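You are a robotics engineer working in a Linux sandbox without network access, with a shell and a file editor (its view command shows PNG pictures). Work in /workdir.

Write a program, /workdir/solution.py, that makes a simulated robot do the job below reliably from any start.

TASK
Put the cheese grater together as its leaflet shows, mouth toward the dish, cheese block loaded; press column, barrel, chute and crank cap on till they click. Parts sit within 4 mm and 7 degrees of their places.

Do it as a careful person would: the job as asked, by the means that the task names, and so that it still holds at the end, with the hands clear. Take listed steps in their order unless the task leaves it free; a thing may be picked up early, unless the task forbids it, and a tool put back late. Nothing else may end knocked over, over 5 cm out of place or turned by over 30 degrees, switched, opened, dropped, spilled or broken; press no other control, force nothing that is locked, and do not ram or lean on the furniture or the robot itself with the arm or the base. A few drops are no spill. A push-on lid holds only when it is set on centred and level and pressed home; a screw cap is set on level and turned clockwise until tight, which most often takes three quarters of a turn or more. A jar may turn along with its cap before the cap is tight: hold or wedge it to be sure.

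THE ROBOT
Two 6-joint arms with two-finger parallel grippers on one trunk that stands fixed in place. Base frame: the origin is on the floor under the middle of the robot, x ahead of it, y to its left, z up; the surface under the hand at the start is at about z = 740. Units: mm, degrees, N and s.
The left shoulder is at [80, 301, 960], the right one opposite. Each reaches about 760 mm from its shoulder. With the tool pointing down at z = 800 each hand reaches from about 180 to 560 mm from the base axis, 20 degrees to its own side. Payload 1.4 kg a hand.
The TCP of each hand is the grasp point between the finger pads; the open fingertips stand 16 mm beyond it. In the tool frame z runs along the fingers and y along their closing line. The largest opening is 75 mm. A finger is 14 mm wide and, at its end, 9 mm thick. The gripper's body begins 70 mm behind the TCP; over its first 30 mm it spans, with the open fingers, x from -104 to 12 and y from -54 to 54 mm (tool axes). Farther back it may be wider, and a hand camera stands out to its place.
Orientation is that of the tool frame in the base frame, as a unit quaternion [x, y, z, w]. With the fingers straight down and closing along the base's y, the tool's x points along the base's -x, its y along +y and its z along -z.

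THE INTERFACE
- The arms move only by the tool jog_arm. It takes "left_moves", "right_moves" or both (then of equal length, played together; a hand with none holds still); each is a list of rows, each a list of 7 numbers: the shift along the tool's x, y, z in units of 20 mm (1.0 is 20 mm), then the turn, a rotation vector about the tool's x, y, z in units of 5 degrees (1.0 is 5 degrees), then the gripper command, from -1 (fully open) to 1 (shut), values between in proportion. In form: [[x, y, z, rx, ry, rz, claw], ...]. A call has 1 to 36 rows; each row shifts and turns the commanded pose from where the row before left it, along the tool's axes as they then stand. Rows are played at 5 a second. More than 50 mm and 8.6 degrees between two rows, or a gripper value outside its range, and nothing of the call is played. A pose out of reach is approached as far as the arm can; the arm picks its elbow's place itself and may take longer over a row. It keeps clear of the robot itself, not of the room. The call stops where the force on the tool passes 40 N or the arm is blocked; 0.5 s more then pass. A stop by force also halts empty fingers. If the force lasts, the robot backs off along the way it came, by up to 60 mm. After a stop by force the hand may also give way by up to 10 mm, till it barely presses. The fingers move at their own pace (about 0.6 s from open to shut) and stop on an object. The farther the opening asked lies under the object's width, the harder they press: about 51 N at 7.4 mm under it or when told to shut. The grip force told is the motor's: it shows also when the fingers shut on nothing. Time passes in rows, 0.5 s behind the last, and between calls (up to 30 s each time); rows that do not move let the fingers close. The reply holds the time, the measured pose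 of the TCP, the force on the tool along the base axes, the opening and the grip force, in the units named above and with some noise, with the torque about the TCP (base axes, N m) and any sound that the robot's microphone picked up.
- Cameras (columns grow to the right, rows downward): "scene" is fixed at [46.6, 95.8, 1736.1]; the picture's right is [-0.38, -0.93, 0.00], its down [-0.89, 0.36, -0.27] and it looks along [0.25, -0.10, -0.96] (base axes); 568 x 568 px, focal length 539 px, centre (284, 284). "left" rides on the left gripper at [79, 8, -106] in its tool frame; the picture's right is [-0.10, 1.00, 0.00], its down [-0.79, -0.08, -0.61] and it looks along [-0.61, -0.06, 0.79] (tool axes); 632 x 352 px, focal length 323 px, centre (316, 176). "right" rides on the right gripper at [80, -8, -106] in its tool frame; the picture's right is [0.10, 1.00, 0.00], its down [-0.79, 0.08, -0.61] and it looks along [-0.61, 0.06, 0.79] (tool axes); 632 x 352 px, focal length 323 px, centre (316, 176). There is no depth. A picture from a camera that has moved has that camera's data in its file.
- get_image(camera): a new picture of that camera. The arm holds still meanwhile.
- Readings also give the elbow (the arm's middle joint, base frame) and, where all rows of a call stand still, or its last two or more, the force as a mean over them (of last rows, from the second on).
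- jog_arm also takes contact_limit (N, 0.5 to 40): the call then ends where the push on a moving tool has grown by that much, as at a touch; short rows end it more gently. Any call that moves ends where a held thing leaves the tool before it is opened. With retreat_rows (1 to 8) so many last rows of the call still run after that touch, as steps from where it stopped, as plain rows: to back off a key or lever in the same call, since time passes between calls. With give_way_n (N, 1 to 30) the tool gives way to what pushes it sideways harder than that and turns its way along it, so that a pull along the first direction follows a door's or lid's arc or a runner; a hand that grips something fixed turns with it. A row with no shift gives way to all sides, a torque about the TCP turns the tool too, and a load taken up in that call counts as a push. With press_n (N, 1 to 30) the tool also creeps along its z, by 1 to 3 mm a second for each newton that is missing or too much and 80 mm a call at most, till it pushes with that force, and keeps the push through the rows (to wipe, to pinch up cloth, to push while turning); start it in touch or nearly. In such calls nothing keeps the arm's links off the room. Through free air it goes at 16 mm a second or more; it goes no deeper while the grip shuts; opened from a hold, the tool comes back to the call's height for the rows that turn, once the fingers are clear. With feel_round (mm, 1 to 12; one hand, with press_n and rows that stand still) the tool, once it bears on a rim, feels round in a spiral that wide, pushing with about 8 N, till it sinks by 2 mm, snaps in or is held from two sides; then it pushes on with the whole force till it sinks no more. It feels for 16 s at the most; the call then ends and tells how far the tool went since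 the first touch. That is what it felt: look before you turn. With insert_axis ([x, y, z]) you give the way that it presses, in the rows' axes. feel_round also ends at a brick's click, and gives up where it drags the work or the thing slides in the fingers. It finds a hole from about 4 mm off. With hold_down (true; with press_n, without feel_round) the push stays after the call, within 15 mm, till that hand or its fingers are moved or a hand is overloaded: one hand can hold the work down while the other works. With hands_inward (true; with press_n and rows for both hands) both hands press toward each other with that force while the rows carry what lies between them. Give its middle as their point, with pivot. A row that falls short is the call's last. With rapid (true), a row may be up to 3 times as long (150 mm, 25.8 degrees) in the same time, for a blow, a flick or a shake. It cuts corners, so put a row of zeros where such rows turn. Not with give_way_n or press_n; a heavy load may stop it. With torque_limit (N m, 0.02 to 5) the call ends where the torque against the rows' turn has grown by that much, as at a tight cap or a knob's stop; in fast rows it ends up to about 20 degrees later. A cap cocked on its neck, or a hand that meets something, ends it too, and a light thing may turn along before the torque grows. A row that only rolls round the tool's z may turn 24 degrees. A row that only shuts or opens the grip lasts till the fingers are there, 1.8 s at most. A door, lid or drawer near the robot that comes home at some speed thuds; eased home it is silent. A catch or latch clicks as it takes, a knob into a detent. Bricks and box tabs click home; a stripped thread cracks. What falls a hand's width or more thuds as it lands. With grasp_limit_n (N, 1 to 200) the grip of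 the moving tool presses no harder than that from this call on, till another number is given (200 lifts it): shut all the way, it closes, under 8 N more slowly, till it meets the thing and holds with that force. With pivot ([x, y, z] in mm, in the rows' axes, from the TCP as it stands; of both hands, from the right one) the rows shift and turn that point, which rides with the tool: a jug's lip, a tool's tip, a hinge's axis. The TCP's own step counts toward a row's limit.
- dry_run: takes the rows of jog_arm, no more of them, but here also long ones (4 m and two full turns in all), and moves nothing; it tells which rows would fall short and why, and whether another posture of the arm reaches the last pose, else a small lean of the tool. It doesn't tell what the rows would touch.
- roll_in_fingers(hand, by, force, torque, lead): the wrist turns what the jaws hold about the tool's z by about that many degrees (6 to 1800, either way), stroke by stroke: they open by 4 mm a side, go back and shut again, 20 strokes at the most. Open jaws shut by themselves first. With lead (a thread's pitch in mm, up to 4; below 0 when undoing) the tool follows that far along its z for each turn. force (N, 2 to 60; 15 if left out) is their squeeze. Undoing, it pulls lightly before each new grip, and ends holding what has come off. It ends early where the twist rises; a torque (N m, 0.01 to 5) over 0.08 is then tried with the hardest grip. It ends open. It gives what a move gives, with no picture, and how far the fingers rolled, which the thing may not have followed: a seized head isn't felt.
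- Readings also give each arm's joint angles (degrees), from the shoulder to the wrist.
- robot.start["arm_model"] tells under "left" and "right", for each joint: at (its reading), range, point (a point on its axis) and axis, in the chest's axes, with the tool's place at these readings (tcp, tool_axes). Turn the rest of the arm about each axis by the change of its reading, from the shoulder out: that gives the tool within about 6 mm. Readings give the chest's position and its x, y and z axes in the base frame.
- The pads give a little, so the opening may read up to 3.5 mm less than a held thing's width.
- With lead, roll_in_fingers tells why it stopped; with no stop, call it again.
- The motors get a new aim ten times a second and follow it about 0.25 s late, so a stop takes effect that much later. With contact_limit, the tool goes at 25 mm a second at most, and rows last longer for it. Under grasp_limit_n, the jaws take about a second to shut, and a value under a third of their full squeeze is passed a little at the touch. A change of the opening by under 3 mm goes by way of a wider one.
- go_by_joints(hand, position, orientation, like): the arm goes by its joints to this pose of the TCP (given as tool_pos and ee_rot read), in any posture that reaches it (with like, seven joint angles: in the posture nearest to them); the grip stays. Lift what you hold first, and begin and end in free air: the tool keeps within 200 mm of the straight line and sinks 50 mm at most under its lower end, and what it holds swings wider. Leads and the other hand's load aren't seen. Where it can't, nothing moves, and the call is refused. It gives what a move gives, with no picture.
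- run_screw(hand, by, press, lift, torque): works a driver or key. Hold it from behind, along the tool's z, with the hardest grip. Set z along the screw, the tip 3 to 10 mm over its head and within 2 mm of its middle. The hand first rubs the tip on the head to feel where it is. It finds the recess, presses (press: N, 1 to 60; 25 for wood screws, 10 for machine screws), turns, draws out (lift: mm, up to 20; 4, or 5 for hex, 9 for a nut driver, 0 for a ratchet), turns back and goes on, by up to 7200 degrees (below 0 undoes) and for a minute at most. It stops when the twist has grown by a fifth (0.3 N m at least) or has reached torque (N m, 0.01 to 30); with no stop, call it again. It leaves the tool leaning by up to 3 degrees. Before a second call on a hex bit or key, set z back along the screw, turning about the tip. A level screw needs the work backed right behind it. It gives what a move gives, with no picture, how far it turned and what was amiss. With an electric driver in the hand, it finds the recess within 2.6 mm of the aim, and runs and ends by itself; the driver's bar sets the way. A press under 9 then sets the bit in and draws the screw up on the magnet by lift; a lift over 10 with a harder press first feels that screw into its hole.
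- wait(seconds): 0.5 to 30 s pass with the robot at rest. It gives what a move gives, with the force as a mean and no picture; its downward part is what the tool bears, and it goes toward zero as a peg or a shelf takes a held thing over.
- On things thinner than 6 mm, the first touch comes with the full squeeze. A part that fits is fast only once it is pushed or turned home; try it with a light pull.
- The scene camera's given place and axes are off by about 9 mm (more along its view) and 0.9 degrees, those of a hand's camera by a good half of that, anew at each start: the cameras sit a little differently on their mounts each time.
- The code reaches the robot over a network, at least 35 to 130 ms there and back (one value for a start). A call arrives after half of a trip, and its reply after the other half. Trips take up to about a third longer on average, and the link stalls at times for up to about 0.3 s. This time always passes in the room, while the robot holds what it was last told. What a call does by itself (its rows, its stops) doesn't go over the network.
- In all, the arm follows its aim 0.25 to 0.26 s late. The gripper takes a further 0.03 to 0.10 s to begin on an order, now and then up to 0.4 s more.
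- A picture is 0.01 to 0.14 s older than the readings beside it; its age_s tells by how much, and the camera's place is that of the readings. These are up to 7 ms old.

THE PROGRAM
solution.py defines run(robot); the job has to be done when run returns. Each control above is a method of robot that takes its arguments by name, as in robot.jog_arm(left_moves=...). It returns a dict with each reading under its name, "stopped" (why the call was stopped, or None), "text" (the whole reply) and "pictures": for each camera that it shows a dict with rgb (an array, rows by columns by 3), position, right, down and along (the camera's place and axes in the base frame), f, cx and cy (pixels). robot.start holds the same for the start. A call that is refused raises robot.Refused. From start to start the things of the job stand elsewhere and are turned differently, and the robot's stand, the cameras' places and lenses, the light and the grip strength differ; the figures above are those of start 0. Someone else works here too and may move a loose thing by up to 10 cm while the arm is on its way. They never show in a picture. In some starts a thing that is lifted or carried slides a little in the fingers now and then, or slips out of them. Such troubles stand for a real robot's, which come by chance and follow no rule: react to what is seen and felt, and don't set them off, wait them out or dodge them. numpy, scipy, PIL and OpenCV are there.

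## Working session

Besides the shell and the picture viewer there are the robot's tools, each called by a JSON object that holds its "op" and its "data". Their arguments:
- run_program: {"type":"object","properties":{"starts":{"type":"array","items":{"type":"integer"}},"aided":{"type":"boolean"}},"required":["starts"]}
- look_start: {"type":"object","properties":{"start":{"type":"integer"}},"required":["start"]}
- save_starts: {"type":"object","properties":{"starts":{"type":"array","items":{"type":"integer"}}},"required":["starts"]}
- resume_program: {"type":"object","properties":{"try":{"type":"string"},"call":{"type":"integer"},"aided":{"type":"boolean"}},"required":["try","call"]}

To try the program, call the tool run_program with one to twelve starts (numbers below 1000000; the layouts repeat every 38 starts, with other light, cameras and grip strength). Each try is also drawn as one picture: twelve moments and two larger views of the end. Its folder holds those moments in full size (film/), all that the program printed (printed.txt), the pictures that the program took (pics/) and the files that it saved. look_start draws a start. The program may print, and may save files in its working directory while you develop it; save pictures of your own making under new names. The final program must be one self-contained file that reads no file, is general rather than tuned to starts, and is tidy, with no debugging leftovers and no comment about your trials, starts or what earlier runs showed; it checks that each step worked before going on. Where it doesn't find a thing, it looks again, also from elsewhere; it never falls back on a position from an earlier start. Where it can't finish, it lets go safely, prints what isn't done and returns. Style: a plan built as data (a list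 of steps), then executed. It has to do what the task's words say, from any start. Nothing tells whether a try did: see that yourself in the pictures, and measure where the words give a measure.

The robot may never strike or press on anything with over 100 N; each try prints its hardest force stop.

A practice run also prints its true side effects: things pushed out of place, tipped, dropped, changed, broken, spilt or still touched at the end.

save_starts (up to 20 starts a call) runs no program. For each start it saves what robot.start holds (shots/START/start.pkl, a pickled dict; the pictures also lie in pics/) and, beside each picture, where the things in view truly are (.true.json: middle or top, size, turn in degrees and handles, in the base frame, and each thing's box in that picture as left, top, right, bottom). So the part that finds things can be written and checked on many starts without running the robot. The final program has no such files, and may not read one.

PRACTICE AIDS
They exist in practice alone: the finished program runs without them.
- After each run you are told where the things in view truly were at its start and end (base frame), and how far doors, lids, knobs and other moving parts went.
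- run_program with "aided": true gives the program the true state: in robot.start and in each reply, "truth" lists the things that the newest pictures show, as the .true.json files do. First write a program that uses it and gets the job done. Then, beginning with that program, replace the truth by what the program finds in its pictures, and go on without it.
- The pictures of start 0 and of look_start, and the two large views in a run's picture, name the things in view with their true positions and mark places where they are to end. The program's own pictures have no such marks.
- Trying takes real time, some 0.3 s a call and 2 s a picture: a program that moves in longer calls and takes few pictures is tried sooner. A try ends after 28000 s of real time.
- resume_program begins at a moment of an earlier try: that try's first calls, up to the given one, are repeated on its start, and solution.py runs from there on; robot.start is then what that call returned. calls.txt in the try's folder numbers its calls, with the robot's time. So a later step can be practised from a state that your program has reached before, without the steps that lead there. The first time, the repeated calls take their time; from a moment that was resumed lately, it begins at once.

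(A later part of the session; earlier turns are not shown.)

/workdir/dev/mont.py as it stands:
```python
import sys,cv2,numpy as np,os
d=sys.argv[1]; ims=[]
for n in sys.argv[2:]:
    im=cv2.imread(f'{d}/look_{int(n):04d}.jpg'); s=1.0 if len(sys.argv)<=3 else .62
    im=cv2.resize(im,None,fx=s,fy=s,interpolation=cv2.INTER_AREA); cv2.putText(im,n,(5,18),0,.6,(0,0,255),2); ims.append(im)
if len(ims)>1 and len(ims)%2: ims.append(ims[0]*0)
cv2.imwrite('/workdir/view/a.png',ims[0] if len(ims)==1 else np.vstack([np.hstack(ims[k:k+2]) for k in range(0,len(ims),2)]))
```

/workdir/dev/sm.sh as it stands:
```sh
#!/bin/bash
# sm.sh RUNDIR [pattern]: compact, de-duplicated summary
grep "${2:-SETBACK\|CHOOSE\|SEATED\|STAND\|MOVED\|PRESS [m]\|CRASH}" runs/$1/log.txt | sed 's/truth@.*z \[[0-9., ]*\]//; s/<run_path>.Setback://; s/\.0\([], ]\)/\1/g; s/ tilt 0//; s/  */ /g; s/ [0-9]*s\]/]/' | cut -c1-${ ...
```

{"op": "run_program", "data": {"starts": [191,206,207,209,196,197,212,223,227,215,200,201], "aided": true}}

```text
start 191: the program ran to its end; ended at 1558 s after 1141 calls; force stops 0; side effects: none; picture: runs/034_start191/film.png
truly, at the start (base frame, mm): grater foot middle [399.0, 114.0, 758.0], turned -90.0 degrees; cheese dish middle [604.0, 260.0, 757.0], turned -160.0 degrees; grater drum middle [475.0, 367.0, 788.0], turned 38.0 degrees; grater crank middle [522.0, 17.0, 759.0], turned 102.0 degrees; cheese block middle [658.0, -116.0, 758.0], turned -58.0 degrees; cheese pusher middle [489.0, 90.0, 771.0], turned -2.0 degrees; grater column middle [364.0, 361.0, 774.0], turned -175.0 degrees; grater barrel middle [400.0, 276.0, 783.0], turned -164.0 degrees; crank cap middle [438.0, -4.0, 747.0], turned -174.0 degrees; feed chute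 middle [497.0, 215.0, 761.0], turned 15.0 degrees; cast iron pot middle [435.0, -435.0, 778.0], turned -90.0 degrees; mill hopper middle [465.0, -230.0, 770.0], turned 0.0 degrees; sieve disc middle [400.0, -615.0, 751.0], turned 90.0 degrees; mill paddle middle [535.0, -620.0, 786.0], turned 120.0 degrees; cross bar middle [630.0, -410.0, 751.0], turned -180.0 degrees
truly, at the end (base frame, mm): grater foot middle [399.0, 114.0, 758.0], turned -90.0 degrees; cheese dish middle [401.0, 149.0, 770.0], turned 167.0 degrees; grater drum middle [400.0, 66.0, 860.0], turned -179.0 degrees; grater crank middle [399.0, 20.0, 834.0], turned 139.0 degrees; cheese pusher middle [398.0, 67.0, 952.0], turned 93.0 degrees; grater column middle [399.0, 69.0, 793.0], turned 90.0 degrees; grater barrel middle [399.0, 72.0, 856.0], turned -88.0 degrees; crank cap middle [401.0, 19.0, 860.0], turned 1.0 degrees; feed chute middle [399.0, 68.0, 914.0], turned 93.0 degrees; mill hopper middle [465.0, -230.0, 770.0], turned 0.0 degrees; cast iron pot middle [435.0, -435.0, 778.0], turned -90.0 degrees
setback: the drum could not be taken the right way
setback: the crank is not seen where it was
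the grater is put together

start 206: the program ran to its end; ended at 1224 s after 911 calls; force stops 0; side effects: none; picture: runs/034_start206/film.png
truly, at the start (base frame, mm): grater foot middle [491.0, 142.0, 758.0], turned 180.0 degrees; cheese dish middle [462.0, -84.0, 757.0], turned -47.0 degrees; grater drum middle [557.0, 290.0, 788.0], turned 94.0 degrees; grater crank middle [675.0, -12.0, 759.0], turned 102.0 degrees; cheese block middle [624.0, -101.0, 758.0], turned 95.0 degrees; cheese pusher middle [457.0, 15.0, 771.0], turned -173.0 degrees; grater column middle [527.0, 362.0, 774.0], turned -17.0 degrees; grater barrel middle [458.0, 255.0, 783.0], turned -160.0 degrees; crank cap middle [369.0, 87.0, 747.0], turned 100.0 degrees; feed chute middle [344.0, -68.0, 761.0], turned -91.0 degrees; cast iron pot middle [435.0, -485.0, 778.0], turned -90.0 degrees; mill hopper middle [465.0, -280.0, 770.0], turned 0.0 degrees; sieve disc middle [400.0, -665.0, 751.0], turned 90.0 degrees; cross bar middle [630.0, -460.0, 751.0], turned -180.0 degrees; mill paddle middle [535.0, -670.0, 786.0], turned 120.0 degrees
truly, at the end (base frame, mm): grater foot middle [498.0, 153.0, 758.0], turned -114.0 degrees; cheese dish middle [514.0, 186.0, 770.0], turned -13.0 degrees; grater drum middle [481.0, 115.0, 860.0], turned 12.0 degrees; grater crank middle [465.0, 66.0, 835.0], turned 73.0 degrees; cheese block middle [624.0, -101.0, 758.0], turned 95.0 degrees; cheese pusher middle [457.0, 15.0, 771.0], turned -173.0 degrees; grater column middle [479.0, 112.0, 793.0], turned -112.0 degrees; grater barrel middle [481.0, 117.0, 856.0], turned -109.0 degrees; crank cap middle [448.0, 70.0, 750.0], turned 163.0 degrees; feed chute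 middle [372.0, 165.0, 761.0], turned -100.0 degrees; mill hopper middle [465.0, -280.0, 770.0], turned 0.0 degrees; cast iron pot middle [435.0, -485.0, 778.0], turned -90.0 degrees
setback: the cap cannot be stood up
setback: the cap cannot be stood up
setback: the cap cannot be stood up
setback: the cap cannot be stood up
setback: the cap cannot be stood up
setback: the cap cannot be stood up
setback: no grasp takes the cap to its place
setback: no grasp takes the cap to its place
setback: no grasp takes the cap to its place
setback: no grasp takes the cap to its place
setback: no grasp takes the cap to its place
setback: no grasp takes the cap to its place
not done: put the cap in its place; put the chute in its place; put the cheese in its place; put the pusher in its place

start 207: the program ran to its end; ended at 1296 s after 1003 calls; force stops 0; side effects: none; picture: runs/034_start207/film.png
truly, at the start (base frame, mm): grater foot middle [414.0, 147.0, 758.0], turned 99.0 degrees; cheese dish middle [355.0, 346.0, 757.0], turned 36.0 degrees; grater drum middle [591.0, 89.0, 788.0], turned 173.0 degrees; grater crank middle [588.0, -31.0, 759.0], turned -42.0 degrees; cheese block middle [496.0, -113.0, 758.0], turned 171.0 degrees; cheese pusher middle [320.0, -95.0, 771.0], turned 80.0 degrees; grater column middle [301.0, 161.0, 774.0], turned 80.0 degrees; grater barrel middle [486.0, 313.0, 783.0], turned -46.0 degrees; crank cap middle [402.0, -90.0, 747.0], turned 178.0 degrees; feed chute middle [502.0, -32.0, 761.0], turned -150.0 degrees; mill hopper middle [415.0, -280.0, 770.0], turned 0.0 degrees; cast iron pot middle [385.0, -485.0, 778.0], turned -90.0 degrees
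truly, at the end (base frame, mm): grater foot middle [435.0, 113.0, 758.0], turned 113.0 degrees; cheese dish middle [450.0, 78.0, 770.0], turned -146.0 degrees; grater drum middle [417.0, 156.0, 861.0], turned -157.0 degrees; grater crank middle [405.0, 202.0, 837.0], turned 24.0 degrees; cheese block middle [496.0, -113.0, 758.0], turned 171.0 degrees; cheese pusher middle [320.0, -95.0, 771.0], turned 80.0 degrees; grater column middle [418.0, 154.0, 793.0], turned 110.0 degrees; grater barrel middle [419.0, 150.0, 856.0], turned 112.0 degrees; feed chute middle [502.0, -32.0, 761.0], turned -150.0 degrees; mill hopper middle [415.0, -280.0, 770.0], turned 0.0 degrees; cast iron pot middle [385.0, -485.0, 778.0], turned -90.0 degrees
setback: the foot is not seen where it was
setback: the cap is not seen where it was
setback: the cap was not caught
setback: the cap was not caught
setback: the cap was not caught
setback: the cap is not seen where it was
setback: the cap is not seen where it was
not done: put the cap in its place; put the chute in its place; put the cheese in its place; put the pusher in its place

start 209: the program ran to its end; ended at 1282 s after 998 calls; force stops 0; side effects: none; picture: runs/034_start209/film.png
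truly, at the start (base frame, mm): grater foot middle [421.0, 177.0, 758.0], turned -20.0 degrees; cheese dish middle [629.0, 60.0, 757.0], turned -114.0 degrees; grater drum middle [652.0, 178.0, 788.0], turned -75.0 degrees; grater crank middle [593.0, -100.0, 759.0], turned 164.0 degrees; cheese block middle [387.0, -165.0, 758.0], turned -144.0 degrees; cheese pusher middle [388.0, -105.0, 771.0], turned 155.0 degrees; grater column middle [424.0, 327.0, 774.0], turned -109.0 degrees; grater barrel middle [544.0, 326.0, 783.0], turned -125.0 degrees; crank cap middle [505.0, 10.0, 747.0], turned -110.0 degrees; feed chute middle [444.0, -29.0, 761.0], turned 72.0 degrees; mill hopper middle [465.0, -280.0, 770.0], turned 0.0 degrees
truly, at the end (base frame, mm): grater foot middle [408.0, 169.0, 758.0], turned -65.0 degrees; cheese dish middle [394.0, 201.0, 770.0], turned -150.0 degrees; grater drum middle [428.0, 126.0, 860.0], turned -155.0 degrees; grater crank middle [450.0, 85.0, 835.0], turned 39.0 degrees; cheese pusher middle [428.0, 129.0, 952.0], turned 114.0 degrees; grater column middle [427.0, 128.0, 793.0], turned -155.0 degrees; grater barrel middle [425.0, 132.0, 856.0], turned -65.0 degrees; crank cap middle [448.0, 84.0, 861.0], turned -167.0 degrees; feed chute middle [427.0, 128.0, 914.0], turned 114.0 degrees; mill hopper middle [464.0, -280.0, 770.0], turned 0.0 degrees; cast iron pot middle [435.0, -485.0, 778.0], turned -90.0 degrees
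the grater is put together

start 196: the program ran to its end; ended at 1266 s after 902 calls; force stops 0; side effects: none; picture: runs/034_start196/film.png
truly, at the start (base frame, mm): grater foot middle [310.0, -11.0, 758.0], turned -90.0 degrees; cheese dish middle [365.0, 145.0, 757.0], turned 105.0 degrees; grater drum middle [530.0, 181.0, 788.0], turned 80.0 degrees; grater crank middle [446.0, -50.0, 759.0], turned -103.0 degrees; cheese block middle [277.0, 128.0, 758.0], turned 168.0 degrees; cheese pusher middle [240.0, -148.0, 771.0], turned -169.0 degrees; grater column middle [461.0, 265.0, 774.0], turned -145.0 degrees; grater barrel middle [314.0, 270.0, 783.0], turned -40.0 degrees; crank cap middle [504.0, -109.0, 747.0], turned -159.0 degrees; feed chute middle [338.0, -159.0, 761.0], turned 99.0 degrees; cast iron pot middle [335.0, -485.0, 778.0], turned -90.0 degrees; mill hopper middle [365.0, -280.0, 770.0], turned 0.0 degrees; sieve disc middle [300.0, -665.0, 751.0], turned 90.0 degrees; cross bar middle [530.0, -460.0, 751.0], turned -180.0 degrees; mill paddle middle [435.0, -670.0, 786.0], turned 120.0 degrees; mill crank middle [535.0, -641.0, 760.0], turned -90.0 degrees
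truly, at the end (base frame, mm): grater foot middle [309.0, -11.0, 758.0], turned -90.0 degrees; cheese dish middle [310.0, 24.0, 770.0], turned 95.0 degrees; grater drum middle [310.0, -59.0, 860.0], turned 1.0 degrees; grater crank middle [307.0, -105.0, 835.0], turned 161.0 degrees; cheese pusher middle [308.0, -55.0, 952.0], turned 92.0 degrees; grater barrel middle [309.0, -52.0, 856.0], turned -89.0 degrees; crank cap middle [310.0, -105.0, 861.0], turned 1.0 degrees; feed chute middle [310.0, -56.0, 914.0], turned 92.0 degrees; mill hopper middle [365.0, -280.0, 770.0], turned 0.0 degrees; cast iron pot middle [335.0, -485.0, 778.0], turned -90.0 degrees
the grater is put together

start 197: the program ran to its end; ended at 1316 s after 1041 calls; force stops 0; side effects: none; picture: runs/034_start197/film.png
truly, at the start (base frame, mm): grater foot middle [465.0, 162.0, 758.0], turned -88.0 degrees; cheese dish middle [643.0, 134.0, 757.0], turned 166.0 degrees; grater drum middle [491.0, 407.0, 788.0], turned 169.0 degrees; grater crank middle [507.0, 21.0, 759.0], turned -92.0 degrees; cheese block middle [380.0, -26.0, 758.0], turned -96.0 degrees; cheese pusher middle [647.0, -96.0, 771.0], turned -62.0 degrees; grater column middle [409.0, 367.0, 774.0], turned 121.0 degrees; grater barrel middle [602.0, 286.0, 783.0], turned -62.0 degrees; crank cap middle [429.0, -82.0, 747.0], turned 80.0 degrees; feed chute middle [442.0, 0.0, 761.0], turned -54.0 degrees; cast iron pot middle [485.0, -435.0, 778.0], turned -90.0 degrees; mill hopper middle [515.0, -230.0, 770.0], turned 0.0 degrees; sieve disc middle [450.0, -615.0, 751.0], turned 90.0 degrees; mill paddle middle [585.0, -620.0, 786.0], turned 120.0 degrees; cross bar middle [680.0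, -410.0, 751.0], turned -180.0 degrees
truly, at the end (base frame, mm): grater foot middle [465.0, 162.0, 758.0], turned -88.0 degrees; cheese dish middle [465.0, 198.0, 770.0], turned 113.0 degrees; grater drum middle [467.0, 115.0, 860.0], turned 3.0 degrees; grater crank middle [468.0, 69.0, 835.0], turned 157.0 degrees; cheese pusher middle [466.0, 117.0, 952.0], turned -85.0 degrees; grater column middle [467.0, 117.0, 793.0], turned 2.0 degrees; grater barrel middle [467.0, 121.0, 856.0], turned -86.0 degrees; crank cap middle [470.0, 68.0, 861.0], turned -177.0 degrees; feed chute middle [467.0, 117.0, 914.0], turned -85.0 degrees; mill hopper middle [515.0, -230.0, 770.0], turned 0.0 degrees; cast iron pot middle [485.0, -435.0, 778.0], turned -90.0 degrees
setback: the cap did not click
the grater is put together

start 212: the program ran to its end; ended at 1661 s after 1231 calls; force stops 0; side effects: none; picture: runs/034_start212/film.png
truly, at the start (base frame, mm): grater foot middle [309.0, 225.0, 758.0], turned 98.0 degrees; cheese dish middle [431.0, 205.0, 757.0], turned -111.0 degrees; grater drum middle [548.0, 178.0, 788.0], turned 16.0 degrees; grater crank middle [461.0, 95.0, 759.0], turned 48.0 degrees; cheese block middle [335.0, -116.0, 758.0], turned 139.0 degrees; cheese pusher middle [549.0, -97.0, 771.0], turned 59.0 degrees; grater column middle [370.0, 363.0, 774.0], turned -52.0 degrees; grater barrel middle [480.0, 371.0, 783.0], turned -167.0 degrees; crank cap middle [457.0, -30.0, 747.0], turned -115.0 degrees; feed chute middle [349.0, -41.0, 761.0], turned 11.0 degrees; cast iron pot middle [335.0, -435.0, 778.0], turned -90.0 degrees; mill hopper middle [365.0, -230.0, 770.0], turned 0.0 degrees; cross bar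 middle [530.0, -410.0, 751.0], turned -180.0 degrees; sieve disc middle [300.0, -615.0, 751.0], turned 90.0 degrees; mill paddle middle [435.0, -620.0, 786.0], turned 120.0 degrees; mill crank middle [535.0, -591.0, 760.0], turned -90.0 degrees
truly, at the end (base frame, mm): grater foot middle [333.0, 127.0, 758.0], turned 115.0 degrees; cheese dish middle [348.0, 93.0, 770.0], turned -174.0 degrees; grater drum middle [313.0, 170.0, 860.0], turned 28.0 degrees; grater crank middle [297.0, 214.0, 835.0], turned 8.0 degrees; cheese pusher middle [315.0, 167.0, 952.0], turned 115.0 degrees; grater column middle [314.0, 168.0, 793.0], turned -156.0 degrees; grater barrel middle [316.0, 164.0, 856.0], turned 114.0 degrees; crank cap middle [294.0, 213.0, 861.0], turned -157.0 degrees; feed chute middle [314.0, 168.0, 914.0], turned -65.0 degrees; mill hopper middle [365.0, -230.0, 770.0], turned 0.0 degrees; cast iron pot middle [335.0, -435.0, 778.0], turned -90.0 degrees; cross bar middle [530.0, -410.0, 751.0], turned -180.0 degrees
setback: a move was stopped: stopped in row 3 (left hand): the held thing left the tool; the commanded pose is now the measured one
setback: no grasp takes the drum to its place
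setback: no grasp takes the drum to its place
setback: no grasp takes the drum to its place
setback: a move was stopped: stopped in row 3 (right hand): the held thing left the tool; the commanded pose is now the measured one
setback: a joint of the grater has popped open
the grater is put together

start 223: the program ran to its end; ended at 1152 s after 908 calls; force stops 0; side effects: none; picture: runs/034_start223/film.png
truly, at the start (base frame, mm): grater foot middle [398.0, 178.0, 758.0], turned 74.0 degrees; cheese dish middle [605.0, 104.0, 757.0], turned 117.0 degrees; grater drum middle [635.0, 235.0, 788.0], turned -63.0 degrees; grater crank middle [563.0, 9.0, 759.0], turned 144.0 degrees; cheese block middle [457.0, 19.0, 758.0], turned -141.0 degrees; cheese pusher middle [513.0, 112.0, 771.0], turned -45.0 degrees; grater column middle [492.0, 373.0, 774.0], turned 136.0 degrees; grater barrel middle [351.0, 388.0, 783.0], turned 94.0 degrees; crank cap middle [615.0, 354.0, 747.0], turned -6.0 degrees; feed chute middle [370.0, -53.0, 761.0], turned 38.0 degrees; cast iron pot middle [435.0, -435.0, 778.0], turned -90.0 degrees; mill hopper middle [465.0, -230.0, 770.0], turned 0.0 degrees; sieve disc middle [400.0, -615.0, 751.0], turned 90.0 degrees; cross bar middle [630.0, -410.0, 751.0], turned -180.0 degrees; mill paddle middle [535.0, -620.0, 786.0], turned 120.0 degrees
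truly, at the end (base frame, mm): grater foot middle [417.0, 148.0, 758.0], turned 114.0 degrees; cheese dish middle [432.0, 114.0, 770.0], turned 54.0 degrees; grater drum middle [398.0, 192.0, 860.0], turned 24.0 degrees; grater crank middle [378.0, 234.0, 835.0], turned -112.0 degrees; cheese pusher middle [399.0, 188.0, 952.0], turned -66.0 degrees; grater column middle [399.0, 189.0, 793.0], turned 24.0 degrees; grater barrel middle [400.0, 186.0, 856.0], turned 113.0 degrees; crank cap middle [379.0, 234.0, 861.0], turned 24.0 degrees; feed chute middle [399.0, 189.0, 914.0], turned 114.0 degrees; mill hopper middle [465.0, -230.0, 770.0], turned 0.0 degrees; cast iron pot middle [435.0, -435.0, 778.0], turned -90.0 degrees
the grater is put together

start 227: the program ran to its end; ended at 1308 s after 939 calls; force stops 0; side effects: none; picture: runs/034_start227/film.png
truly, at the start (base frame, mm): grater foot middle [328.0, 100.0, 758.0], turned -93.0 degrees; cheese dish middle [453.0, 336.0, 757.0], turned 13.0 degrees; grater drum middle [584.0, 172.0, 788.0], turned 5.0 degrees; grater crank middle [482.0, 70.0, 759.0], turned 79.0 degrees; cheese block middle [509.0, -48.0, 758.0], turned -179.0 degrees; cheese pusher middle [504.0, -105.0, 771.0], turned 13.0 degrees; grater column middle [506.0, 152.0, 774.0], turned -72.0 degrees; grater barrel middle [328.0, 270.0, 783.0], turned -173.0 degrees; crank cap middle [417.0, 86.0, 747.0], turned 26.0 degrees; feed chute middle [601.0, -50.0, 761.0], turned 112.0 degrees; mill hopper middle [415.0, -230.0, 770.0], turned 0.0 degrees; cast iron pot middle [385.0, -435.0, 778.0], turned -90.0 degrees
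truly, at the end (base frame, mm): grater foot middle [328.0, 100.0, 758.0], turned -93.0 degrees; cheese dish middle [329.0, 135.0, 770.0], turned -162.0 degrees; grater drum middle [326.0, 52.0, 860.0], turned 176.0 degrees; grater crank middle [321.0, 6.0, 834.0], turned 151.0 degrees; cheese pusher middle [324.0, 53.0, 952.0], turned 88.0 degrees; grater column middle [326.0, 55.0, 793.0], turned 176.0 degrees; grater barrel middle [326.0, 59.0, 856.0], turned -93.0 degrees; crank cap middle [323.0, 5.0, 860.0], turned 177.0 degrees; feed chute middle [326.0, 54.0, 914.0], turned 88.0 degrees; mill hopper middle [415.0, -230.0, 770.0], turned 0.0 degrees; cast iron pot middle [385.0, -435.0, 778.0], turned -90.0 degrees
the grater is put together

start 215: the program ran to its end; ended at 1175 s after 898 calls; force stops 0; side effects: none; picture: runs/034_start215/film.png
truly, at the start (base frame, mm): grater foot middle [368.0, 104.0, 758.0], turned 91.0 degrees; cheese dish middle [506.0, 22.0, 757.0], turned -160.0 degrees; grater drum middle [484.0, 148.0, 788.0], turned 146.0 degrees; grater crank middle [439.0, -159.0, 759.0], turned -167.0 degrees; cheese block middle [626.0, 107.0, 758.0], turned 15.0 degrees; cheese pusher middle [506.0, -79.0, 771.0], turned -73.0 degrees; grater column middle [319.0, 354.0, 774.0], turned 68.0 degrees; grater barrel middle [555.0, 310.0, 783.0], turned -109.0 degrees; crank cap middle [557.0, 165.0, 747.0], turned 153.0 degrees; feed chute middle [368.0, -79.0, 761.0], turned -75.0 degrees; mill hopper middle [415.0, -280.0, 770.0], turned 0.0 degrees
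truly, at the end (base frame, mm): grater foot middle [370.0, 88.0, 758.0], turned 97.0 degrees; cheese dish middle [374.0, 52.0, 770.0], turned 119.0 degrees; grater drum middle [364.0, 136.0, 860.0], turned -174.0 degrees; grater crank middle [362.0, 182.0, 835.0], turned -11.0 degrees; cheese pusher middle [365.0, 133.0, 952.0], turned -84.0 degrees; grater column middle [364.0, 133.0, 793.0], turned -82.0 degrees; grater barrel middle [364.0, 129.0, 856.0], turned 97.0 degrees; crank cap middle [359.0, 182.0, 860.0], turned 6.0 degrees; feed chute middle [364.0, 133.0, 914.0], turned -84.0 degrees; mill hopper middle [415.0, -280.0, 770.0], turned 0.0 degrees; cast iron pot middle [385.0, -485.0, 778.0], turned -90.0 degrees
the grater is put together

start 200: the program ran to its end; ended at 1141 s after 858 calls; force stops 0; side effects: none; picture: runs/034_start200/film.png
truly, at the start (base frame, mm): grater foot middle [393.0, 93.0, 758.0], turned -93.0 degrees; cheese dish middle [513.0, 126.0, 757.0], turned 155.0 degrees; grater drum middle [375.0, 413.0, 788.0], turned 5.0 degrees; grater crank middle [634.0, 294.0, 759.0], turned 25.0 degrees; cheese block middle [629.0, 66.0, 758.0], turned 19.0 degrees; cheese pusher middle [552.0, -21.0, 771.0], turned -168.0 degrees; grater column middle [507.0, 252.0, 774.0], turned -12.0 degrees; grater barrel middle [399.0, 277.0, 783.0], turned -66.0 degrees; crank cap middle [507.0, 339.0, 747.0], turned 126.0 degrees; feed chute middle [469.0, -94.0, 761.0], turned 4.0 degrees; cast iron pot middle [435.0, -435.0, 778.0], turned -90.0 degrees; mill hopper middle [465.0, -230.0, 770.0], turned 0.0 degrees; sieve disc middle [400.0, -615.0, 751.0], turned 90.0 degrees; cross bar middle [630.0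, -410.0, 751.0], turned -180.0 degrees; mill paddle middle [535.0, -620.0, 786.0], turned 120.0 degrees
truly, at the end (base frame, mm): grater foot middle [393.0, 93.0, 758.0], turned -93.0 degrees; cheese dish middle [396.0, 128.0, 770.0], turned 120.0 degrees; grater drum middle [391.0, 46.0, 860.0], turned 179.0 degrees; grater crank middle [393.0, 0.0, 835.0], turned 14.0 degrees; cheese pusher middle [392.0, 47.0, 952.0], turned -92.0 degrees; grater column middle [391.0, 48.0, 793.0], turned 177.0 degrees; grater barrel middle [391.0, 52.0, 856.0], turned -91.0 degrees; crank cap middle [390.0, -1.0, 861.0], turned 179.0 degrees; feed chute middle [391.0, 48.0, 914.0], turned 88.0 degrees; mill hopper middle [465.0, -230.0, 770.0], turned 0.0 degrees; cast iron pot middle [435.0, -435.0, 778.0], turned -90.0 degrees
the grater is put together

start 201: the program ran to its end; ended at 1308 s after 1002 calls; force stops 0; side effects: none; picture: runs/034_start201/film.png
truly, at the start (base frame, mm): grater foot middle [362.0, 20.0, 758.0], turned 79.0 degrees; cheese dish middle [579.0, 109.0, 757.0], turned -61.0 degrees; grater drum middle [500.0, -114.0, 788.0], turned 135.0 degrees; grater crank middle [319.0, 156.0, 759.0], turned -171.0 degrees; cheese block middle [304.0, -105.0, 758.0], turned 159.0 degrees; cheese pusher middle [467.0, 103.0, 771.0], turned -81.0 degrees; grater column middle [363.0, 323.0, 774.0], turned -41.0 degrees; grater barrel middle [465.0, 242.0, 783.0], turned 0.0 degrees; crank cap middle [380.0, -130.0, 747.0], turned 58.0 degrees; feed chute middle [565.0, -20.0, 761.0], turned 9.0 degrees; mill hopper middle [415.0, -280.0, 770.0], turned 0.0 degrees
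truly, at the end (base frame, mm): grater foot middle [362.0, 20.0, 758.0], turned 79.0 degrees; cheese dish middle [356.0, -14.0, 770.0], turned -131.0 degrees; grater drum middle [371.0, 67.0, 860.0], turned -12.0 degrees; grater crank middle [378.0, 113.0, 834.0], turned -171.0 degrees; cheese pusher middle [369.0, 65.0, 952.0], turned -103.0 degrees; grater column middle [371.0, 64.0, 793.0], turned 169.0 degrees; grater barrel middle [370.0, 61.0, 856.0], turned 78.0 degrees; crank cap middle [380.0, 112.0, 860.0], turned 169.0 degrees; feed chute middle [371.0, 65.0, 914.0], turned 77.0 degrees; mill hopper middle [415.0, -280.0, 770.0], turned 0.0 degrees; cast iron pot middle [385.0, -485.0, 778.0], turned -90.0 degrees
setback: the cap is not seen where it was
setback: a joint of the grater has popped open
the grater is put together
```

```bash
cd /workdir; for s in 206 207; do W=150 dev/sm.sh 034_start$s "SETBACK\|MOVED\|cap.*take\|PRESS.* cap\|SEATED c[ra]\|heard\|text" | tail -22; echo; done
```

```text
[364] text: heard: snap
[772] MOVED drum 760 [483, 120, 860] -22 -> 772 [478, 110, 860] -19 tilt 90
[809] SEATED crank True False [ 0. -0.5 -0.6 -0.2 -1.8 -0.8] 
[809] CHOOSE cap [357. 86.6 739.7] yaw 16 take 35 end 35 direct 32 stops 1 score 32
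[860] PRESS lined cap left 10.8 [-0.5 0.3 10.8 -0. 0.3 -0.1] F [ 1.1 -0.2 1.4] clicks 2 0
[868] PRESS touched cap left 8.4 [ 2.2 -0.4 5.3 0.1 -0.4 -0.5] F [-6. -6.8 2.4] clicks 2 0
[881] PRESS engaged cap left 5.7 [ 4.2 -1.5 -0.5 -0.3 -0.5 -0.3] F [-6.1 -7.9 3.5] clicks 2 0
[882] text: heard: pop
[886] PRESS finished cap left 4.5 [ 6.1 -0.7 0.6 -0.1 -0.5 0. ] F [-1.9 -2.9 2. ] clicks 3 1
[886] PRESS relaxed cap left 4.5 [ 6.1 -0.7 0.6 -0.1 -0.5 0. ] F [-1.9 -2.9 2. ] clicks 3 1
[893] MOVED drum 857 [478, 109, 860] -27 -> 893 [481, 115, 860] 12 tilt 89
[893] MOVED crank 857 [457, 70, 834] 105 -> 893 [465, 66, 835] 73 tilt 93
[906] SEATED cap False False OFF | 
[910] CHOOSE cap [433.2 63. 750.6] yaw 66 tilt 90 take -inf end 35 direct -inf stops 1 score -inf
[910] CHOOSE cap [433.2 63. 750.6] yaw 66 tilt 90 take -inf end 37 direct -inf stops 1 score -inf
[910] SETBACK stand_up < attempt :: the cap cannot be stood up
[910] CHOOSE cap [433.2 63. 750.6] yaw 66 tilt 90 take -inf end 22 direct -inf stops 1 score -inf
[910] SETBACK fetch < fit < attempt :: no grasp takes the cap to its place

[239] text: heard: snap
[586] MOVED drum 566 [420, 147, 860] -157 -> 586 [416, 158, 861] -157 tilt 91
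[761] SEATED crank True False [-0.5 -0.6 1.8 0.3 0.2 -1.2] 
[761] CHOOSE cap [387.9 -80.7 739.7] yaw -1 take 35 end 30 direct 6 stops 31 score 20
[761] CHOOSE cap [387.9 -80.7 739.7] yaw -1 take 35 end 30 direct 22 stops 1 score 23
[800] CHOOSE cap [321.7 112.8 740. ] yaw 60 take 33 end 30 direct 23 stops 1 score 23
[850] PRESS lined cap left 12.2 [ 0.1 -0.3 12.2 0. -0.1 -0.2] F [1.7 0.5 0.3] clicks 2 0
[855] PRESS touched cap left 3.5 [ 0.5 0.8 3.5 -0.1 -0.1 0.3] F [-0.7 1. 0.8] clicks 2 0
[858] PRESS engaged cap left 2.1 [ 1.1 0.4 1. -0.2 -0.4 0.7] F [-8.4 5.9 3.5] clicks 2 0
[869] text: heard: pop
[874] PRESS finished cap left -0.9 [ 3.5 -3.8 -0.9 -0.3 -1.5 -0.4] F [-5.1 1. 1.3] clicks 3 2
[874] PRESS relaxed cap left -0.9 [ 3.5 -3.8 -0.9 -0.3 -1.5 -0.4] F [-5.1 1. 1.3] clicks 3 2
[882] SEATED cap True True [-0.3 0.7 -1.6 0.2 -1.2 0. ] 
[926] CHOOSE cap [381.8 200.5 860.9] yaw 27 tilt 88 take 30 end 29 direct 29 stops 1 score 29
[930] SETBACK seize < press_again < fit < attempt :: the cap is not seen where it was
[930] CHOOSE cap [381.9 200.2 860.7] yaw 27 tilt 89 take 30 end 29 direct 29 stops 1 score 29
[946] SETBACK seize < press_again < fit < attempt :: the cap was not caught
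[956] CHOOSE cap [382.5 199.6 860.2] yaw 29 tilt 87 take 26 end 24 direct 24 stops 1 score 24
[959] MOVED crank 938 [402, 200, 834] -19 -> 959 [409, 204, 838] 24 tilt 89
[976] CHOOSE cap [383.3 199.4 860.6] yaw 31 tilt 86 take 23 end 22 direct 22 stops 1 score 22
[995] CHOOSE cap [383.6 198.6 861. ] yaw 33 tilt 85 take 17 end 16 direct 16 stops 1 score 16
[999] CHOOSE cap [383.6 198.6 861. ] yaw 33 tilt 85 take 23 end 22 direct 22 stops 1 score 22
```

```bash
cd /workdir; f(){ awk -v a=$2 -v b=$3 '{n=substr($1,2)+0} n>=a&&n<=b' runs/034_start$1/log.txt | grep -v " jog \| step " | sed 's/ [0-9]*s\]/]/; s/  */ /g; s/lag .*//; s/truth@.*//' | cut -c1-170; }; f 206 832 906; echo; f 207 846 884
```

```text
[834] LOOK l barrel:0.73/245/1 foot:0.80/353/4 drum:0.77/40/2 column:0.82/135/1 dish:0.69/141/2 cheese:0.93/29/1 pusher:0.71/104/2 chute:0.88/94/1 cap:0.71/49/1 | miss ['
[834] backing [14.8]
[838] LOOK l dish:0.76/180/1 foot:0.95/124/6 drum:0.92/39/1 barrel:0.86/87/1 chute:0.91/81/1 | miss ['crank'] lost []
[843] slide l short -0.6 left -0.6 push 0.0 res 1.6 side [ 0.8 -0.4 0.8] F [ 6.1 -1. -0.4] 
[844] slide l short -1.1 left -1.0 push 0.0 res 2.7 side [ 0.3 -0.2 -1.4] F [ 7.9 -0.6 0.2] 
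[845] slide l short -2.7 left -2.7 push 1.0 res 2.4 side [-1.2 0.5 -2.9] F [2.1 1.7 1. ] 
[846] slide l short -2.3 left -2.2 push 0.0 res 3.0 side [-2.9 1.3 -1.3] F [6.2 0.5 0.4] 
[847] slide l short -3.0 left -3.0 push 1.0 res -0.0 side [-0.7 0.3 -1.1] F [-0.1 0. -1.5] 
[848] slide l short -2.6 left -2.6 push 0.0 res -1.7 side [-2.5 1.1 -3.1] F [-6.6 1.1 -0.5] 
[849] slide l short -3.3 left -3.0 push 1.0 res 4.0 side [-0.3 0.1 0.9] F [ 5.8 1.8 -0.2] 
[850] slide l short -3.1 left -3.1 push 0.0 res 2.5 side [-2.4 1.1 -2.1] F [3.3 1.3 1. ] 
[851] slide l short -2.7 left -2.7 push 1.0 res 1.5 side [0. 0. 1.6] F [ 2.5 0.5 -1. ] 
[852] slide l short -3.1 left -3.1 push 1.0 res -1.6 side [-1.8 0.8 -1.6] F [-5.1 0.6 -0.7] 
[857] LOOK r dish:0.64/53/1 barrel:0.85/103/3 crank:0.82/76/1 column:0.85/16/0 cap:0.66/41/0 | miss [] lost []
[857] held [ -3.2 -0. 18.9 -162.8 52.3 -26.7]
[860] PRESS lined cap left 10.8 [-0.5 0.3 10.8 -0. 0.3 -0.1] F [ 1.1 -0.2 1.4] clicks 2 0
[861] slide r short 9.5 left 9.6 push 0.0 res 3.6 side [ 0.7 -0.3 2.3] F [-3.2 -2.5 2.1] 
[862] slide r short 8.3 left 8.6 push 0.0 res 4.5 side [-0.1 0.1 1.4] F [-3. -3.6 0.7] 
[863] slide r short 8.3 left 8.7 push 0.0 res 5.4 side [-0. 0. 1.8] F [-4.4 -3.9 1. ] 
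[864] slide r short 7.6 left 8.4 push 1.5 res 5.6 side [-0. 0. 1.2] F [-3.1 -4.7 -1. ] 
[865] slide r short 7.7 left 8.7 push 0.5 res 6.6 side [-0.3 0.1 2.1] F [-3.5 -5.6 2. ] 
[866] slide r short 7.1 left 7.9 push 2.0 res 3.0 side [-0.6 0.3 1.7] F [-1.9 -2.4 1.2] 
[867] slide r short 6.0 left 8.0 push 2.0 res 7.3 side [-0.1 0.1 1.2] F [-4.4 -6. 1.6] 
[868] slide r short 5.3 left 8.4 push 1.0 res 8.7 side [-0.5 0.3 2.1] F [-6. -6.8 2.4] 
[868] PRESS touched cap left 8.4 [ 2.2 -0.4 5.3 0.1 -0.4 -0.5] F [-6. -6.8 2.4] clicks 2 0
[869] feel short 4.5 left 7.4 res 6.4 drag 1.6 want [-0.3 0.2 0.4] at [-0.3 0.1 -1.1] F [-3.3 -5.5 -0.6] 0.5
[870] feel short 4.1 left 7.4 res 8.3 drag 1.6 want [ 0.5 -0.2 0.6] at [ 2.1 -1. -0.7] F [-7.4 -5.7 0.9] 0.7
[871] feel short 3.1 left 7.1 res 4.2 drag 1.6 want [ 0.8 -0.4 -0.3] at [ 0.3 -0.1 -3.4] F [-1.1 -4.1 2.6] 0.6
[872] slide r short 2.2 left 8.0 push 0.0 res 9.9 side [ 0.3 -0.1 3. ] F [-6.1 -8. 3.7] 
[873] feel short 1.8 left 6.2 res 0.3 drag 2.4 want [ 0.3 -0.1 -1.1] at [ 0.9 -0.4 -4.8] F [ 2.3 -1.4 -2.2] 0.6
[874] feel short 1.2 left 5.8 res 2.4 drag 2.8 want [-0.6 0.3 -1.1] at [ 0. -0. -2.6] F [ 0.9 -3.1 -3.3] 0.2
[875] feel short 0.3 left 6.0 res 5.4 drag 3.1 want [-1.2 0.6 -0.3] at [-1.4 0.6 -1.5] F [-1.8 -5.2 -3.5] 0.2
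[876] feel short -0.3 left 6.1 res 6.0 drag 3.5 want [-1.2 0.6 0.7] at [-0.7 0.3 -0.8] F [-2.3 -5.6 -3.2] 0.4
[877] feel short -0.7 left 6.5 res 8.5 drag 3.5 want [-0.7 0.3 1.4] at [-0.6 0.3 -0.2] F [-5.4 -6.9 -1.8] 0.5
[878] feel short -0.6 left 6.4 res 6.5 drag 3.1 want [ 0.2 -0.1 1.7] at [ 2.6 -1.2 0.8] F [-5. -4.9 -3. ] 0.7
[879] feel short 0.2 left 6.6 res 3.0 drag 0.0 want [ 1.1 -0.5 1.4] at [-3.6 1.7 -2.5] F [ 1.5 -4.1 -2.8] 1.2
[880] feel short 0.0 left 4.9 res 3.5 drag 0.1 want [ 1.6 -0.8 0.6] at [ 1.3 -0.6 -1.6] F [-1.8 -3. -0.2] 0.5
[881] slide r short -0.5 left 5.7 push 0.0 res 9.8 side [ 0.8 -0.4 2.8] F [-6.1 -7.9 3.5] 
[881] PRESS engaged cap left 5.7 [ 4.2 -1.5 -0.5 -0.3 -0.5 -0.3] F [-6.1 -7.9 3.5] clicks 2 0
[882] text: heard: pop
[882] slide r short -0.3 left 2.7 push 2.0 res 4.1 side [-1.2 0.6 2.6] F [-2.3 -3.5 -0.1] 
[882] slide l short 2.7 left 2.7 push 2.0 res 2.6 side [ 0.6 -0.3 1. ] F [-1.1 3.3 0. ] 
[883] text: heard: snap
[883] slide r short -0.0 left 2.0 push 3.5 res 2.9 side [-0.8 0.4 2.2] F [-0.1 -3.1 0.7] 
[883] slide l short 1.6 left 2.0 push 3.5 res 5.3 side [ 0.7 -0.3 0.8] F [1.7 5.1 0. ] 
[886] PRESS finished cap left 4.5 [ 6.1 -0.7 0.6 -0.1 -0.5 0. ] F [-1.9 -2.9 2. ] clicks 3 1
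[886] PRESS relaxed cap left 4.5 [ 6.1 -0.7 0.6 -0.1 -0.5 0. ] F [-1.9 -2.9 2. ] clicks 3 1
[893] LOOK r dish:0.61/64/1 barrel:0.81/131/4 crank:0.76/112/20 column:0.58/21/1 | miss ['cap'] lost [] cap(s0.45 n67 u4 c1.00 v1.00)
[893] MOVED drum 857 [478.0, 109.0, 860.0] -27.0 -> 893 [481.0, 115.0, 860.0] 12.0 tilt 89
[893] MOVED crank 857 [457.0, 70.0, 834.0] 105.0 -> 893 [465.0, 66.0, 835.0] 73.0 tilt 93
[897] LOOK r drum:0.88/34/6 dish:0.79/89/10 barrel:0.76/254/8 foot:0.83/276/4 column:0.82/84/2 crank:0.55/164/6 chute:0.76/107/2 pusher:0.95/36/1 | miss ['cap'] lost [] c
[900] LOOK r drum:0.92/14/1 dish:0.81/99/3 barrel:0.77/228/4 foot:0.80/258/2 column:0.90/102/3 cheese:0.88/117/3 chute:0.94/65/0 pusher:0.59/30/2 | miss ['crank', 'cap'] 
[903] LOOK r dish:0.55/34/2 barrel:0.78/230/3 column:0.80/109/3 foot:0.93/177/0 crank:0.78/185/19 pusher:0.91/39/1 chute:0.77/30/0 | miss ['cap'] lost [] cap(s0.49 n89 u2
[906] LOOK r hopper:0.80/393/5 dish:0.82/95/0 column:0.87/112/1 foot:0.78/255/0 chute:0.81/237/0 drum:0.83/21/1 crank:0.78/164/1 barrel:0.82/135/1 pusher:0.76/116/1 chees
[906] SEATED cap False False OFF 
[906] STEP find the parts clicks 3-1/2

[846] LOOK l hopper:0.68/397/1 dish:0.72/89/3 foot:0.94/102/3 pusher:0.72/133/0 barrel:0.76/92/0 crank:0.69/96/2 column:0.68/40/0 cap:0.63/33/1 | miss [] lost []
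[846] held [ -4. 0.2 19.3 167. 26.4 45. ]
[850] PRESS lined cap left 12.2 [ 0.1 -0.3 12.2 0. -0.1 -0.2] F [1.7 0.5 0.3] clicks 2 0
[851] slide l short 10.6 left 10.6 push 0.0 res 0.6 side [0.4 0.2 2.3] F [-2.5 -0.4 0.5] 
[852] slide l short 8.8 left 8.8 push 0.0 res 0.1 side [-0.2 -0.1 0.3] F [ 1.3 0.6 -2. ] 
[853] slide l short 7.3 left 7.3 push 0.0 res 1.9 side [0.4 0.2 0.3] F [-2.7 0.9 0.9] 
[854] slide l short 5.3 left 5.3 push 0.0 res 0.3 side [0.8 0.4 0.5] F [-0.8 0.1 2.3] 
[855] slide l short 3.5 left 3.5 push 0.0 res 1.2 side [0.3 0.2 0.8] F [-0.7 1. 0.8] 
[855] PRESS touched cap left 3.5 [ 0.5 0.8 3.5 -0.1 -0.1 0.3] F [-0.7 1. 0.8] clicks 2 0
[856] slide l short 2.5 left 2.9 push 0.0 res 5.4 side [-0. 0. 1.1] F [-3.5 4.5 4.9] 
[857] slide l short 1.9 left 2.5 push 0.0 res 6.5 side [-0.6 -0.2 0.7] F [-4.9 5.1 2.9] 
[858] slide l short 1.0 left 2.1 push 1.5 res 8.6 side [-0.5 -0.2 0.3] F [-8.4 5.9 3.5] 
[858] PRESS engaged cap left 2.1 [ 1.1 0.4 1. -0.2 -0.4 0.7] F [-8.4 5.9 3.5] clicks 2 0
[859] slide l short 0.9 left 1.7 push 2.0 res 3.1 side [-0.4 -0.2 0.2] F [0. 3.4 1.9] 
[859] slide r short 0.5 left 0.7 push 2.0 res 4.1 side [-0.9 -0.4 -1. ] F [ 0.2 -4.3 1.6] 
[860] slide l short 0.7 left 1.1 push 3.5 res 4.9 side [-0.5 -0.2 0.2] F [-1. 5. 2.2] 
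[860] slide r short -0.7 left -0.5 push 3.5 res 4.1 side [ 0.4 0.1 -1.8] F [ 4.9 -2.3 0.7] 
[861] slide l short 0.4 left 0.7 push 5.0 res 4.6 side [-1.4 -0.6 -0.4] F [-3.3 3.5 -1.4] 
[861] slide r short -1.1 left -0.5 push 5.0 res 6.1 side [ 1.6 0.7 -1.1] F [ 7.9 -3.2 -0.8] 
[862] slide l short -0.1 left 0.6 push 6.5 res 7.1 side [-1.4 -0.6 -0.6] F [-0.4 7.5 -2.5] 
[862] slide r short -1.7 left -1.1 push 6.5 res 6.6 side [ 1. 0.4 -2.1] F [-1.8 -8. 1.6] 
[863] slide l short -0.7 left 0.0 push 8.0 res 7.4 side [-3.2 -1.4 -0.9] F [-2.5 7. 1.7] 
[863] slide r short -3.3 left -2.6 push 8.0 res 7.1 side [3.3 1.5 0.2] F [ 7.5 -4.4 1. ] 
[864] slide l short -1.8 left -1.0 push 9.5 res 7.4 side [-2.7 -1.2 -1.2] F [ 0.6 8.3 -1.2] 
[864] slide r short -3.2 left -2.3 push 9.5 res 8.5 side [ 3.2 1.4 -0.8] F [ 7.9 -5.9 -2. ] 
[865] slide l short -2.1 left -0.9 push 11.0 res 10.6 side [-2.8 -1.2 -1. ] F [-2.6 10.4 0. ] 
[865] slide r short -3.9 left -2.6 push 11.0 res 11.6 side [ 3.5 1.5 -1. ] F [ 8.3 -9. -0.8] 
[866] slide l short -2.4 left -1.0 push 12.5 res 12.2 side [-3.2 -1.4 -1. ] F [-0.8 13. 0.6] 
[866] slide r short -4.2 left -2.9 push 12.5 res 11.0 side [ 3.4 1.5 -0.7] F [ -2.3 -13. 1.1] 
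[867] slide l short -2.6 left -1.1 push 14.0 res 12.6 side [-3.2 -1.4 -1. ] F [-5.4 11.4 1. ] 
[867] slide r short -4.6 left -3.2 push 14.0 res 12.0 side [ 4. 1.7 -0.9] F [ 9.2 -9. 0.7] 
[868] slide l short -3.0 left -1.1 push 15.5 res 14.8 side [-3.4 -1.6 -1.8] F [-5.3 13.8 -2.3] 
[868] slide r short -4.9 left -3.5 push 15.5 res 12.1 side [ 4. 1.7 -0.9] F [ -0.5 -13.5 -0.7] 
[869] text: heard: pop
[869] slide l short -3.3 left -1.4 push 17.0 res 15.5 side [-3.5 -1.5 -0.6] F [-9.5 12.9 2. ] 
[869] slide r short -5.3 left -3.5 push 17.0 res 14.4 side [ 4.3 1.9 -0.8] F [ 11.4 -10.7 -0.3] 
[870] slide l short -3.7 left -1.6 push 18.5 res 16.6 side [-3.8 -1.7 -1.2] F [-4.8 16.1 1.5] 
[870] slide r short -5.4 left -3.6 push 18.5 res 14.5 side [ 4.5 2. -0.2] F [ 3.5 -14.3 0.8] 
[871] text: heard: snap
[871] slide l short -4.0 left -1.8 push 20.0 res 17.0 side [-4. -1.8 -1.6] F [-6.7 15.5 -2.7] 
[871] slide r short -6.4 left -4.0 push 20.0 res 18.0 side [ 5.2 2.3 -1. ] F [ 12. -14.4 -1.1] 
[874] text: heard: pop
[874] PRESS finished cap left -0.9 [ 3.5 -3.8 -0.9 -0.3 -1.5 -0.4] F [-5.1 1. 1.3] clicks 3 2
[874] PRESS relaxed cap left -0.9 [ 3.5 -3.8 -0.9 -0.3 -1.5 -0.4] F [-5.1 1. 1.3] clicks 3 2
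[875] text: heard: snap
[882] LOOK l dish:0.61/124/1 hopper:0.75/201/1 barrel:0.80/127/2 pusher:0.86/146/0 foot:0.94/62/0 crank:0.73/116/7 column:0.71/28/0 cap:0.56/55/2 | miss [] lost []
[882] SEATED cap True True [-0.3 0.7 -1.6 0.2 -1.2 0. ] 
[882] STEP put the barrel in its place clicks 4-2/3
[882] CHOOSE barrel [401.3 161.7 812.6] yaw 113 tilt 1 
```

```bash
cd /workdir; f(){ awk -v a=$2 -v b=$3 '{n=substr($1,2)+0} n>=a&&n<=b' runs/034_start$1/log.txt | grep -v " jog \| step \| slide " | sed 's/ [0-9]*s\]/]/; s/  */ /g; s/lag .*//' | cut -c1-230; }; f 207 882 960; rm -f view/a.png; python dev/mont.py runs/034_start207 846 882 930 938; cp view/a.png view/b.png;  python dev/mont.py runs/034_start206 834 857 893 906
```

```text
[882] LOOK l dish:0.61/124/1 hopper:0.75/201/1 barrel:0.80/127/2 pusher:0.86/146/0 foot:0.94/62/0 crank:0.73/116/7 column:0.71/28/0 cap:0.56/55/2 | miss [] lost []
[882] SEATED cap True True [-0.3 0.7 -1.6 0.2 -1.2 0. ] truth@882 [398.0, 324.0, 747.0] yaw -81.0 tilt 180 z [740.0, 755.0] | truth@882 [417.0, 158.0, 861.0] yaw -163.0 tilt 91 z [830.0, 891.0]
[882] STEP put the barrel in its place clicks 4-2/3
[882] CHOOSE barrel [401.3 161.7 812.6] yaw 113 tilt 1 truth@882 [418.0, 151.0, 857.0] yaw 108.0 tilt 1 z [813.0, 900.0] take 34 end 34 direct 34 stops 1 score 34
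[887] LOOK l foot:0.92/92/1 barrel:0.80/318/20 drum:0.67/48/5 chute:0.82/237/0 cheese:0.86/112/0 hopper:0.85/34/0 crank:0.88/30/0 | miss [] lost []
[892] LOOK l barrel:0.77/323/2 drum:0.78/36/0 chute:0.81/192/0 column:0.87/28/2 foot:0.86/116/0 cheese:0.87/107/0 crank:0.71/40/1 | miss [] lost [] cap(s0.10 n42 u1 c1.00 v0.48)
[916] PRESS finished barrel left -3.2 [ 3.6 2.3 -8.2 0.4 -0.7 -0.3] F [ 2.9 -2.4 35.4] clicks 4 2
[920] PRESS relaxed barrel left 1.2 [ 0.2 -1. 1.2 -0.4 -0. -0.5] F [-4.2 3.3 -0.2] clicks 4 2
[926] LOOK l foot:0.92/97/1 barrel:0.83/323/1 drum:0.72/44/0 chute:0.83/237/0 cheese:0.86/113/0 crank:0.73/33/1 | miss [] lost []
[926] SEATED barrel True True [ 0. -1. 1.4 -0.5 0.3 -0.2] truth@926 [419.0, 150.0, 856.0] yaw 113.0 tilt 0 z [813.0, 899.0] | truth@926 [435.0, 113.0, 758.0] yaw 113.0 tilt 0 z [740.0, 776.0]
[926] STEP put the cap in its place clicks 4-2/3
[926] CHOOSE cap [381.8 200.5 860.9] yaw 27 tilt 88 truth@926 [398.0, 324.0, 747.0] yaw -81.0 tilt 180 z [740.0, 755.0] take 30 end 29 direct 29 stops 1 score 29
[930] LOOK l dish:0.69/134/1 hopper:0.75/202/0 foot:0.90/77/1 barrel:0.77/121/4 pusher:0.85/145/0 crank:0.75/112/3 column:0.76/38/0 cheese:0.82/42/0 | miss ['cap'] lost [] cap(s0.53 n54 u0 c1.00 v0.82)
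[930] SETBACK seize < press_again < fit < attempt :: <run_path>.Setback: the cap is not seen where it was
[930] STEP put the cap in its place clicks 4-2/3
[930] CHOOSE cap [381.9 200.2 860.7] yaw 27 tilt 89 truth@930 [398.0, 324.0, 747.0] yaw -81.0 tilt 180 z [740.0, 755.0] take 30 end 29 direct 29 stops 1 score 29
[933] LOOK l dish:0.69/134/0 hopper:0.78/202/0 barrel:0.81/121/1 foot:0.91/73/2 pusher:0.87/145/0 crank:0.78/114/2 cheese:0.75/44/0 column:0.78/37/0 cap:0.56/53/1 | miss [] lost []
[938] LOOK l dish:0.66/130/1 foot:0.91/102/2 hopper:0.73/201/1 pusher:0.84/146/0 crank:0.76/128/1 barrel:0.75/103/3 column:0.75/48/2 | miss ['cap'] lost [] cap(s0.43 n49 u2 c1.00 v1.00)
[946] SETBACK seize < press_again < fit < attempt :: <run_path>.Setback: the cap was not caught
[956] STEP put the cap in its place clicks 4-2/3
[956] CHOOSE cap [382.5 199.6 860.2] yaw 29 tilt 87 truth@938 [398.0, 324.0, 747.0] yaw -81.0 tilt 180 z [740.0, 755.0] take 26 end 24 direct 24 stops 1 score 24
[959] LOOK l dish:0.46/131/0 hopper:0.77/203/0 barrel:0.67/131/8 pusher:0.85/145/0 foot:0.90/59/0 column:0.45/44/1 cap:0.56/54/1 | miss ['crank'] lost [] crank(s0.27 n143 u0 c1.00 v0.71)
[959] MOVED crank 938 [402.0, 200.0, 834.0] -19.0 -> 959 [409.0, 204.0, 838.0] 24.0 tilt 89
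```

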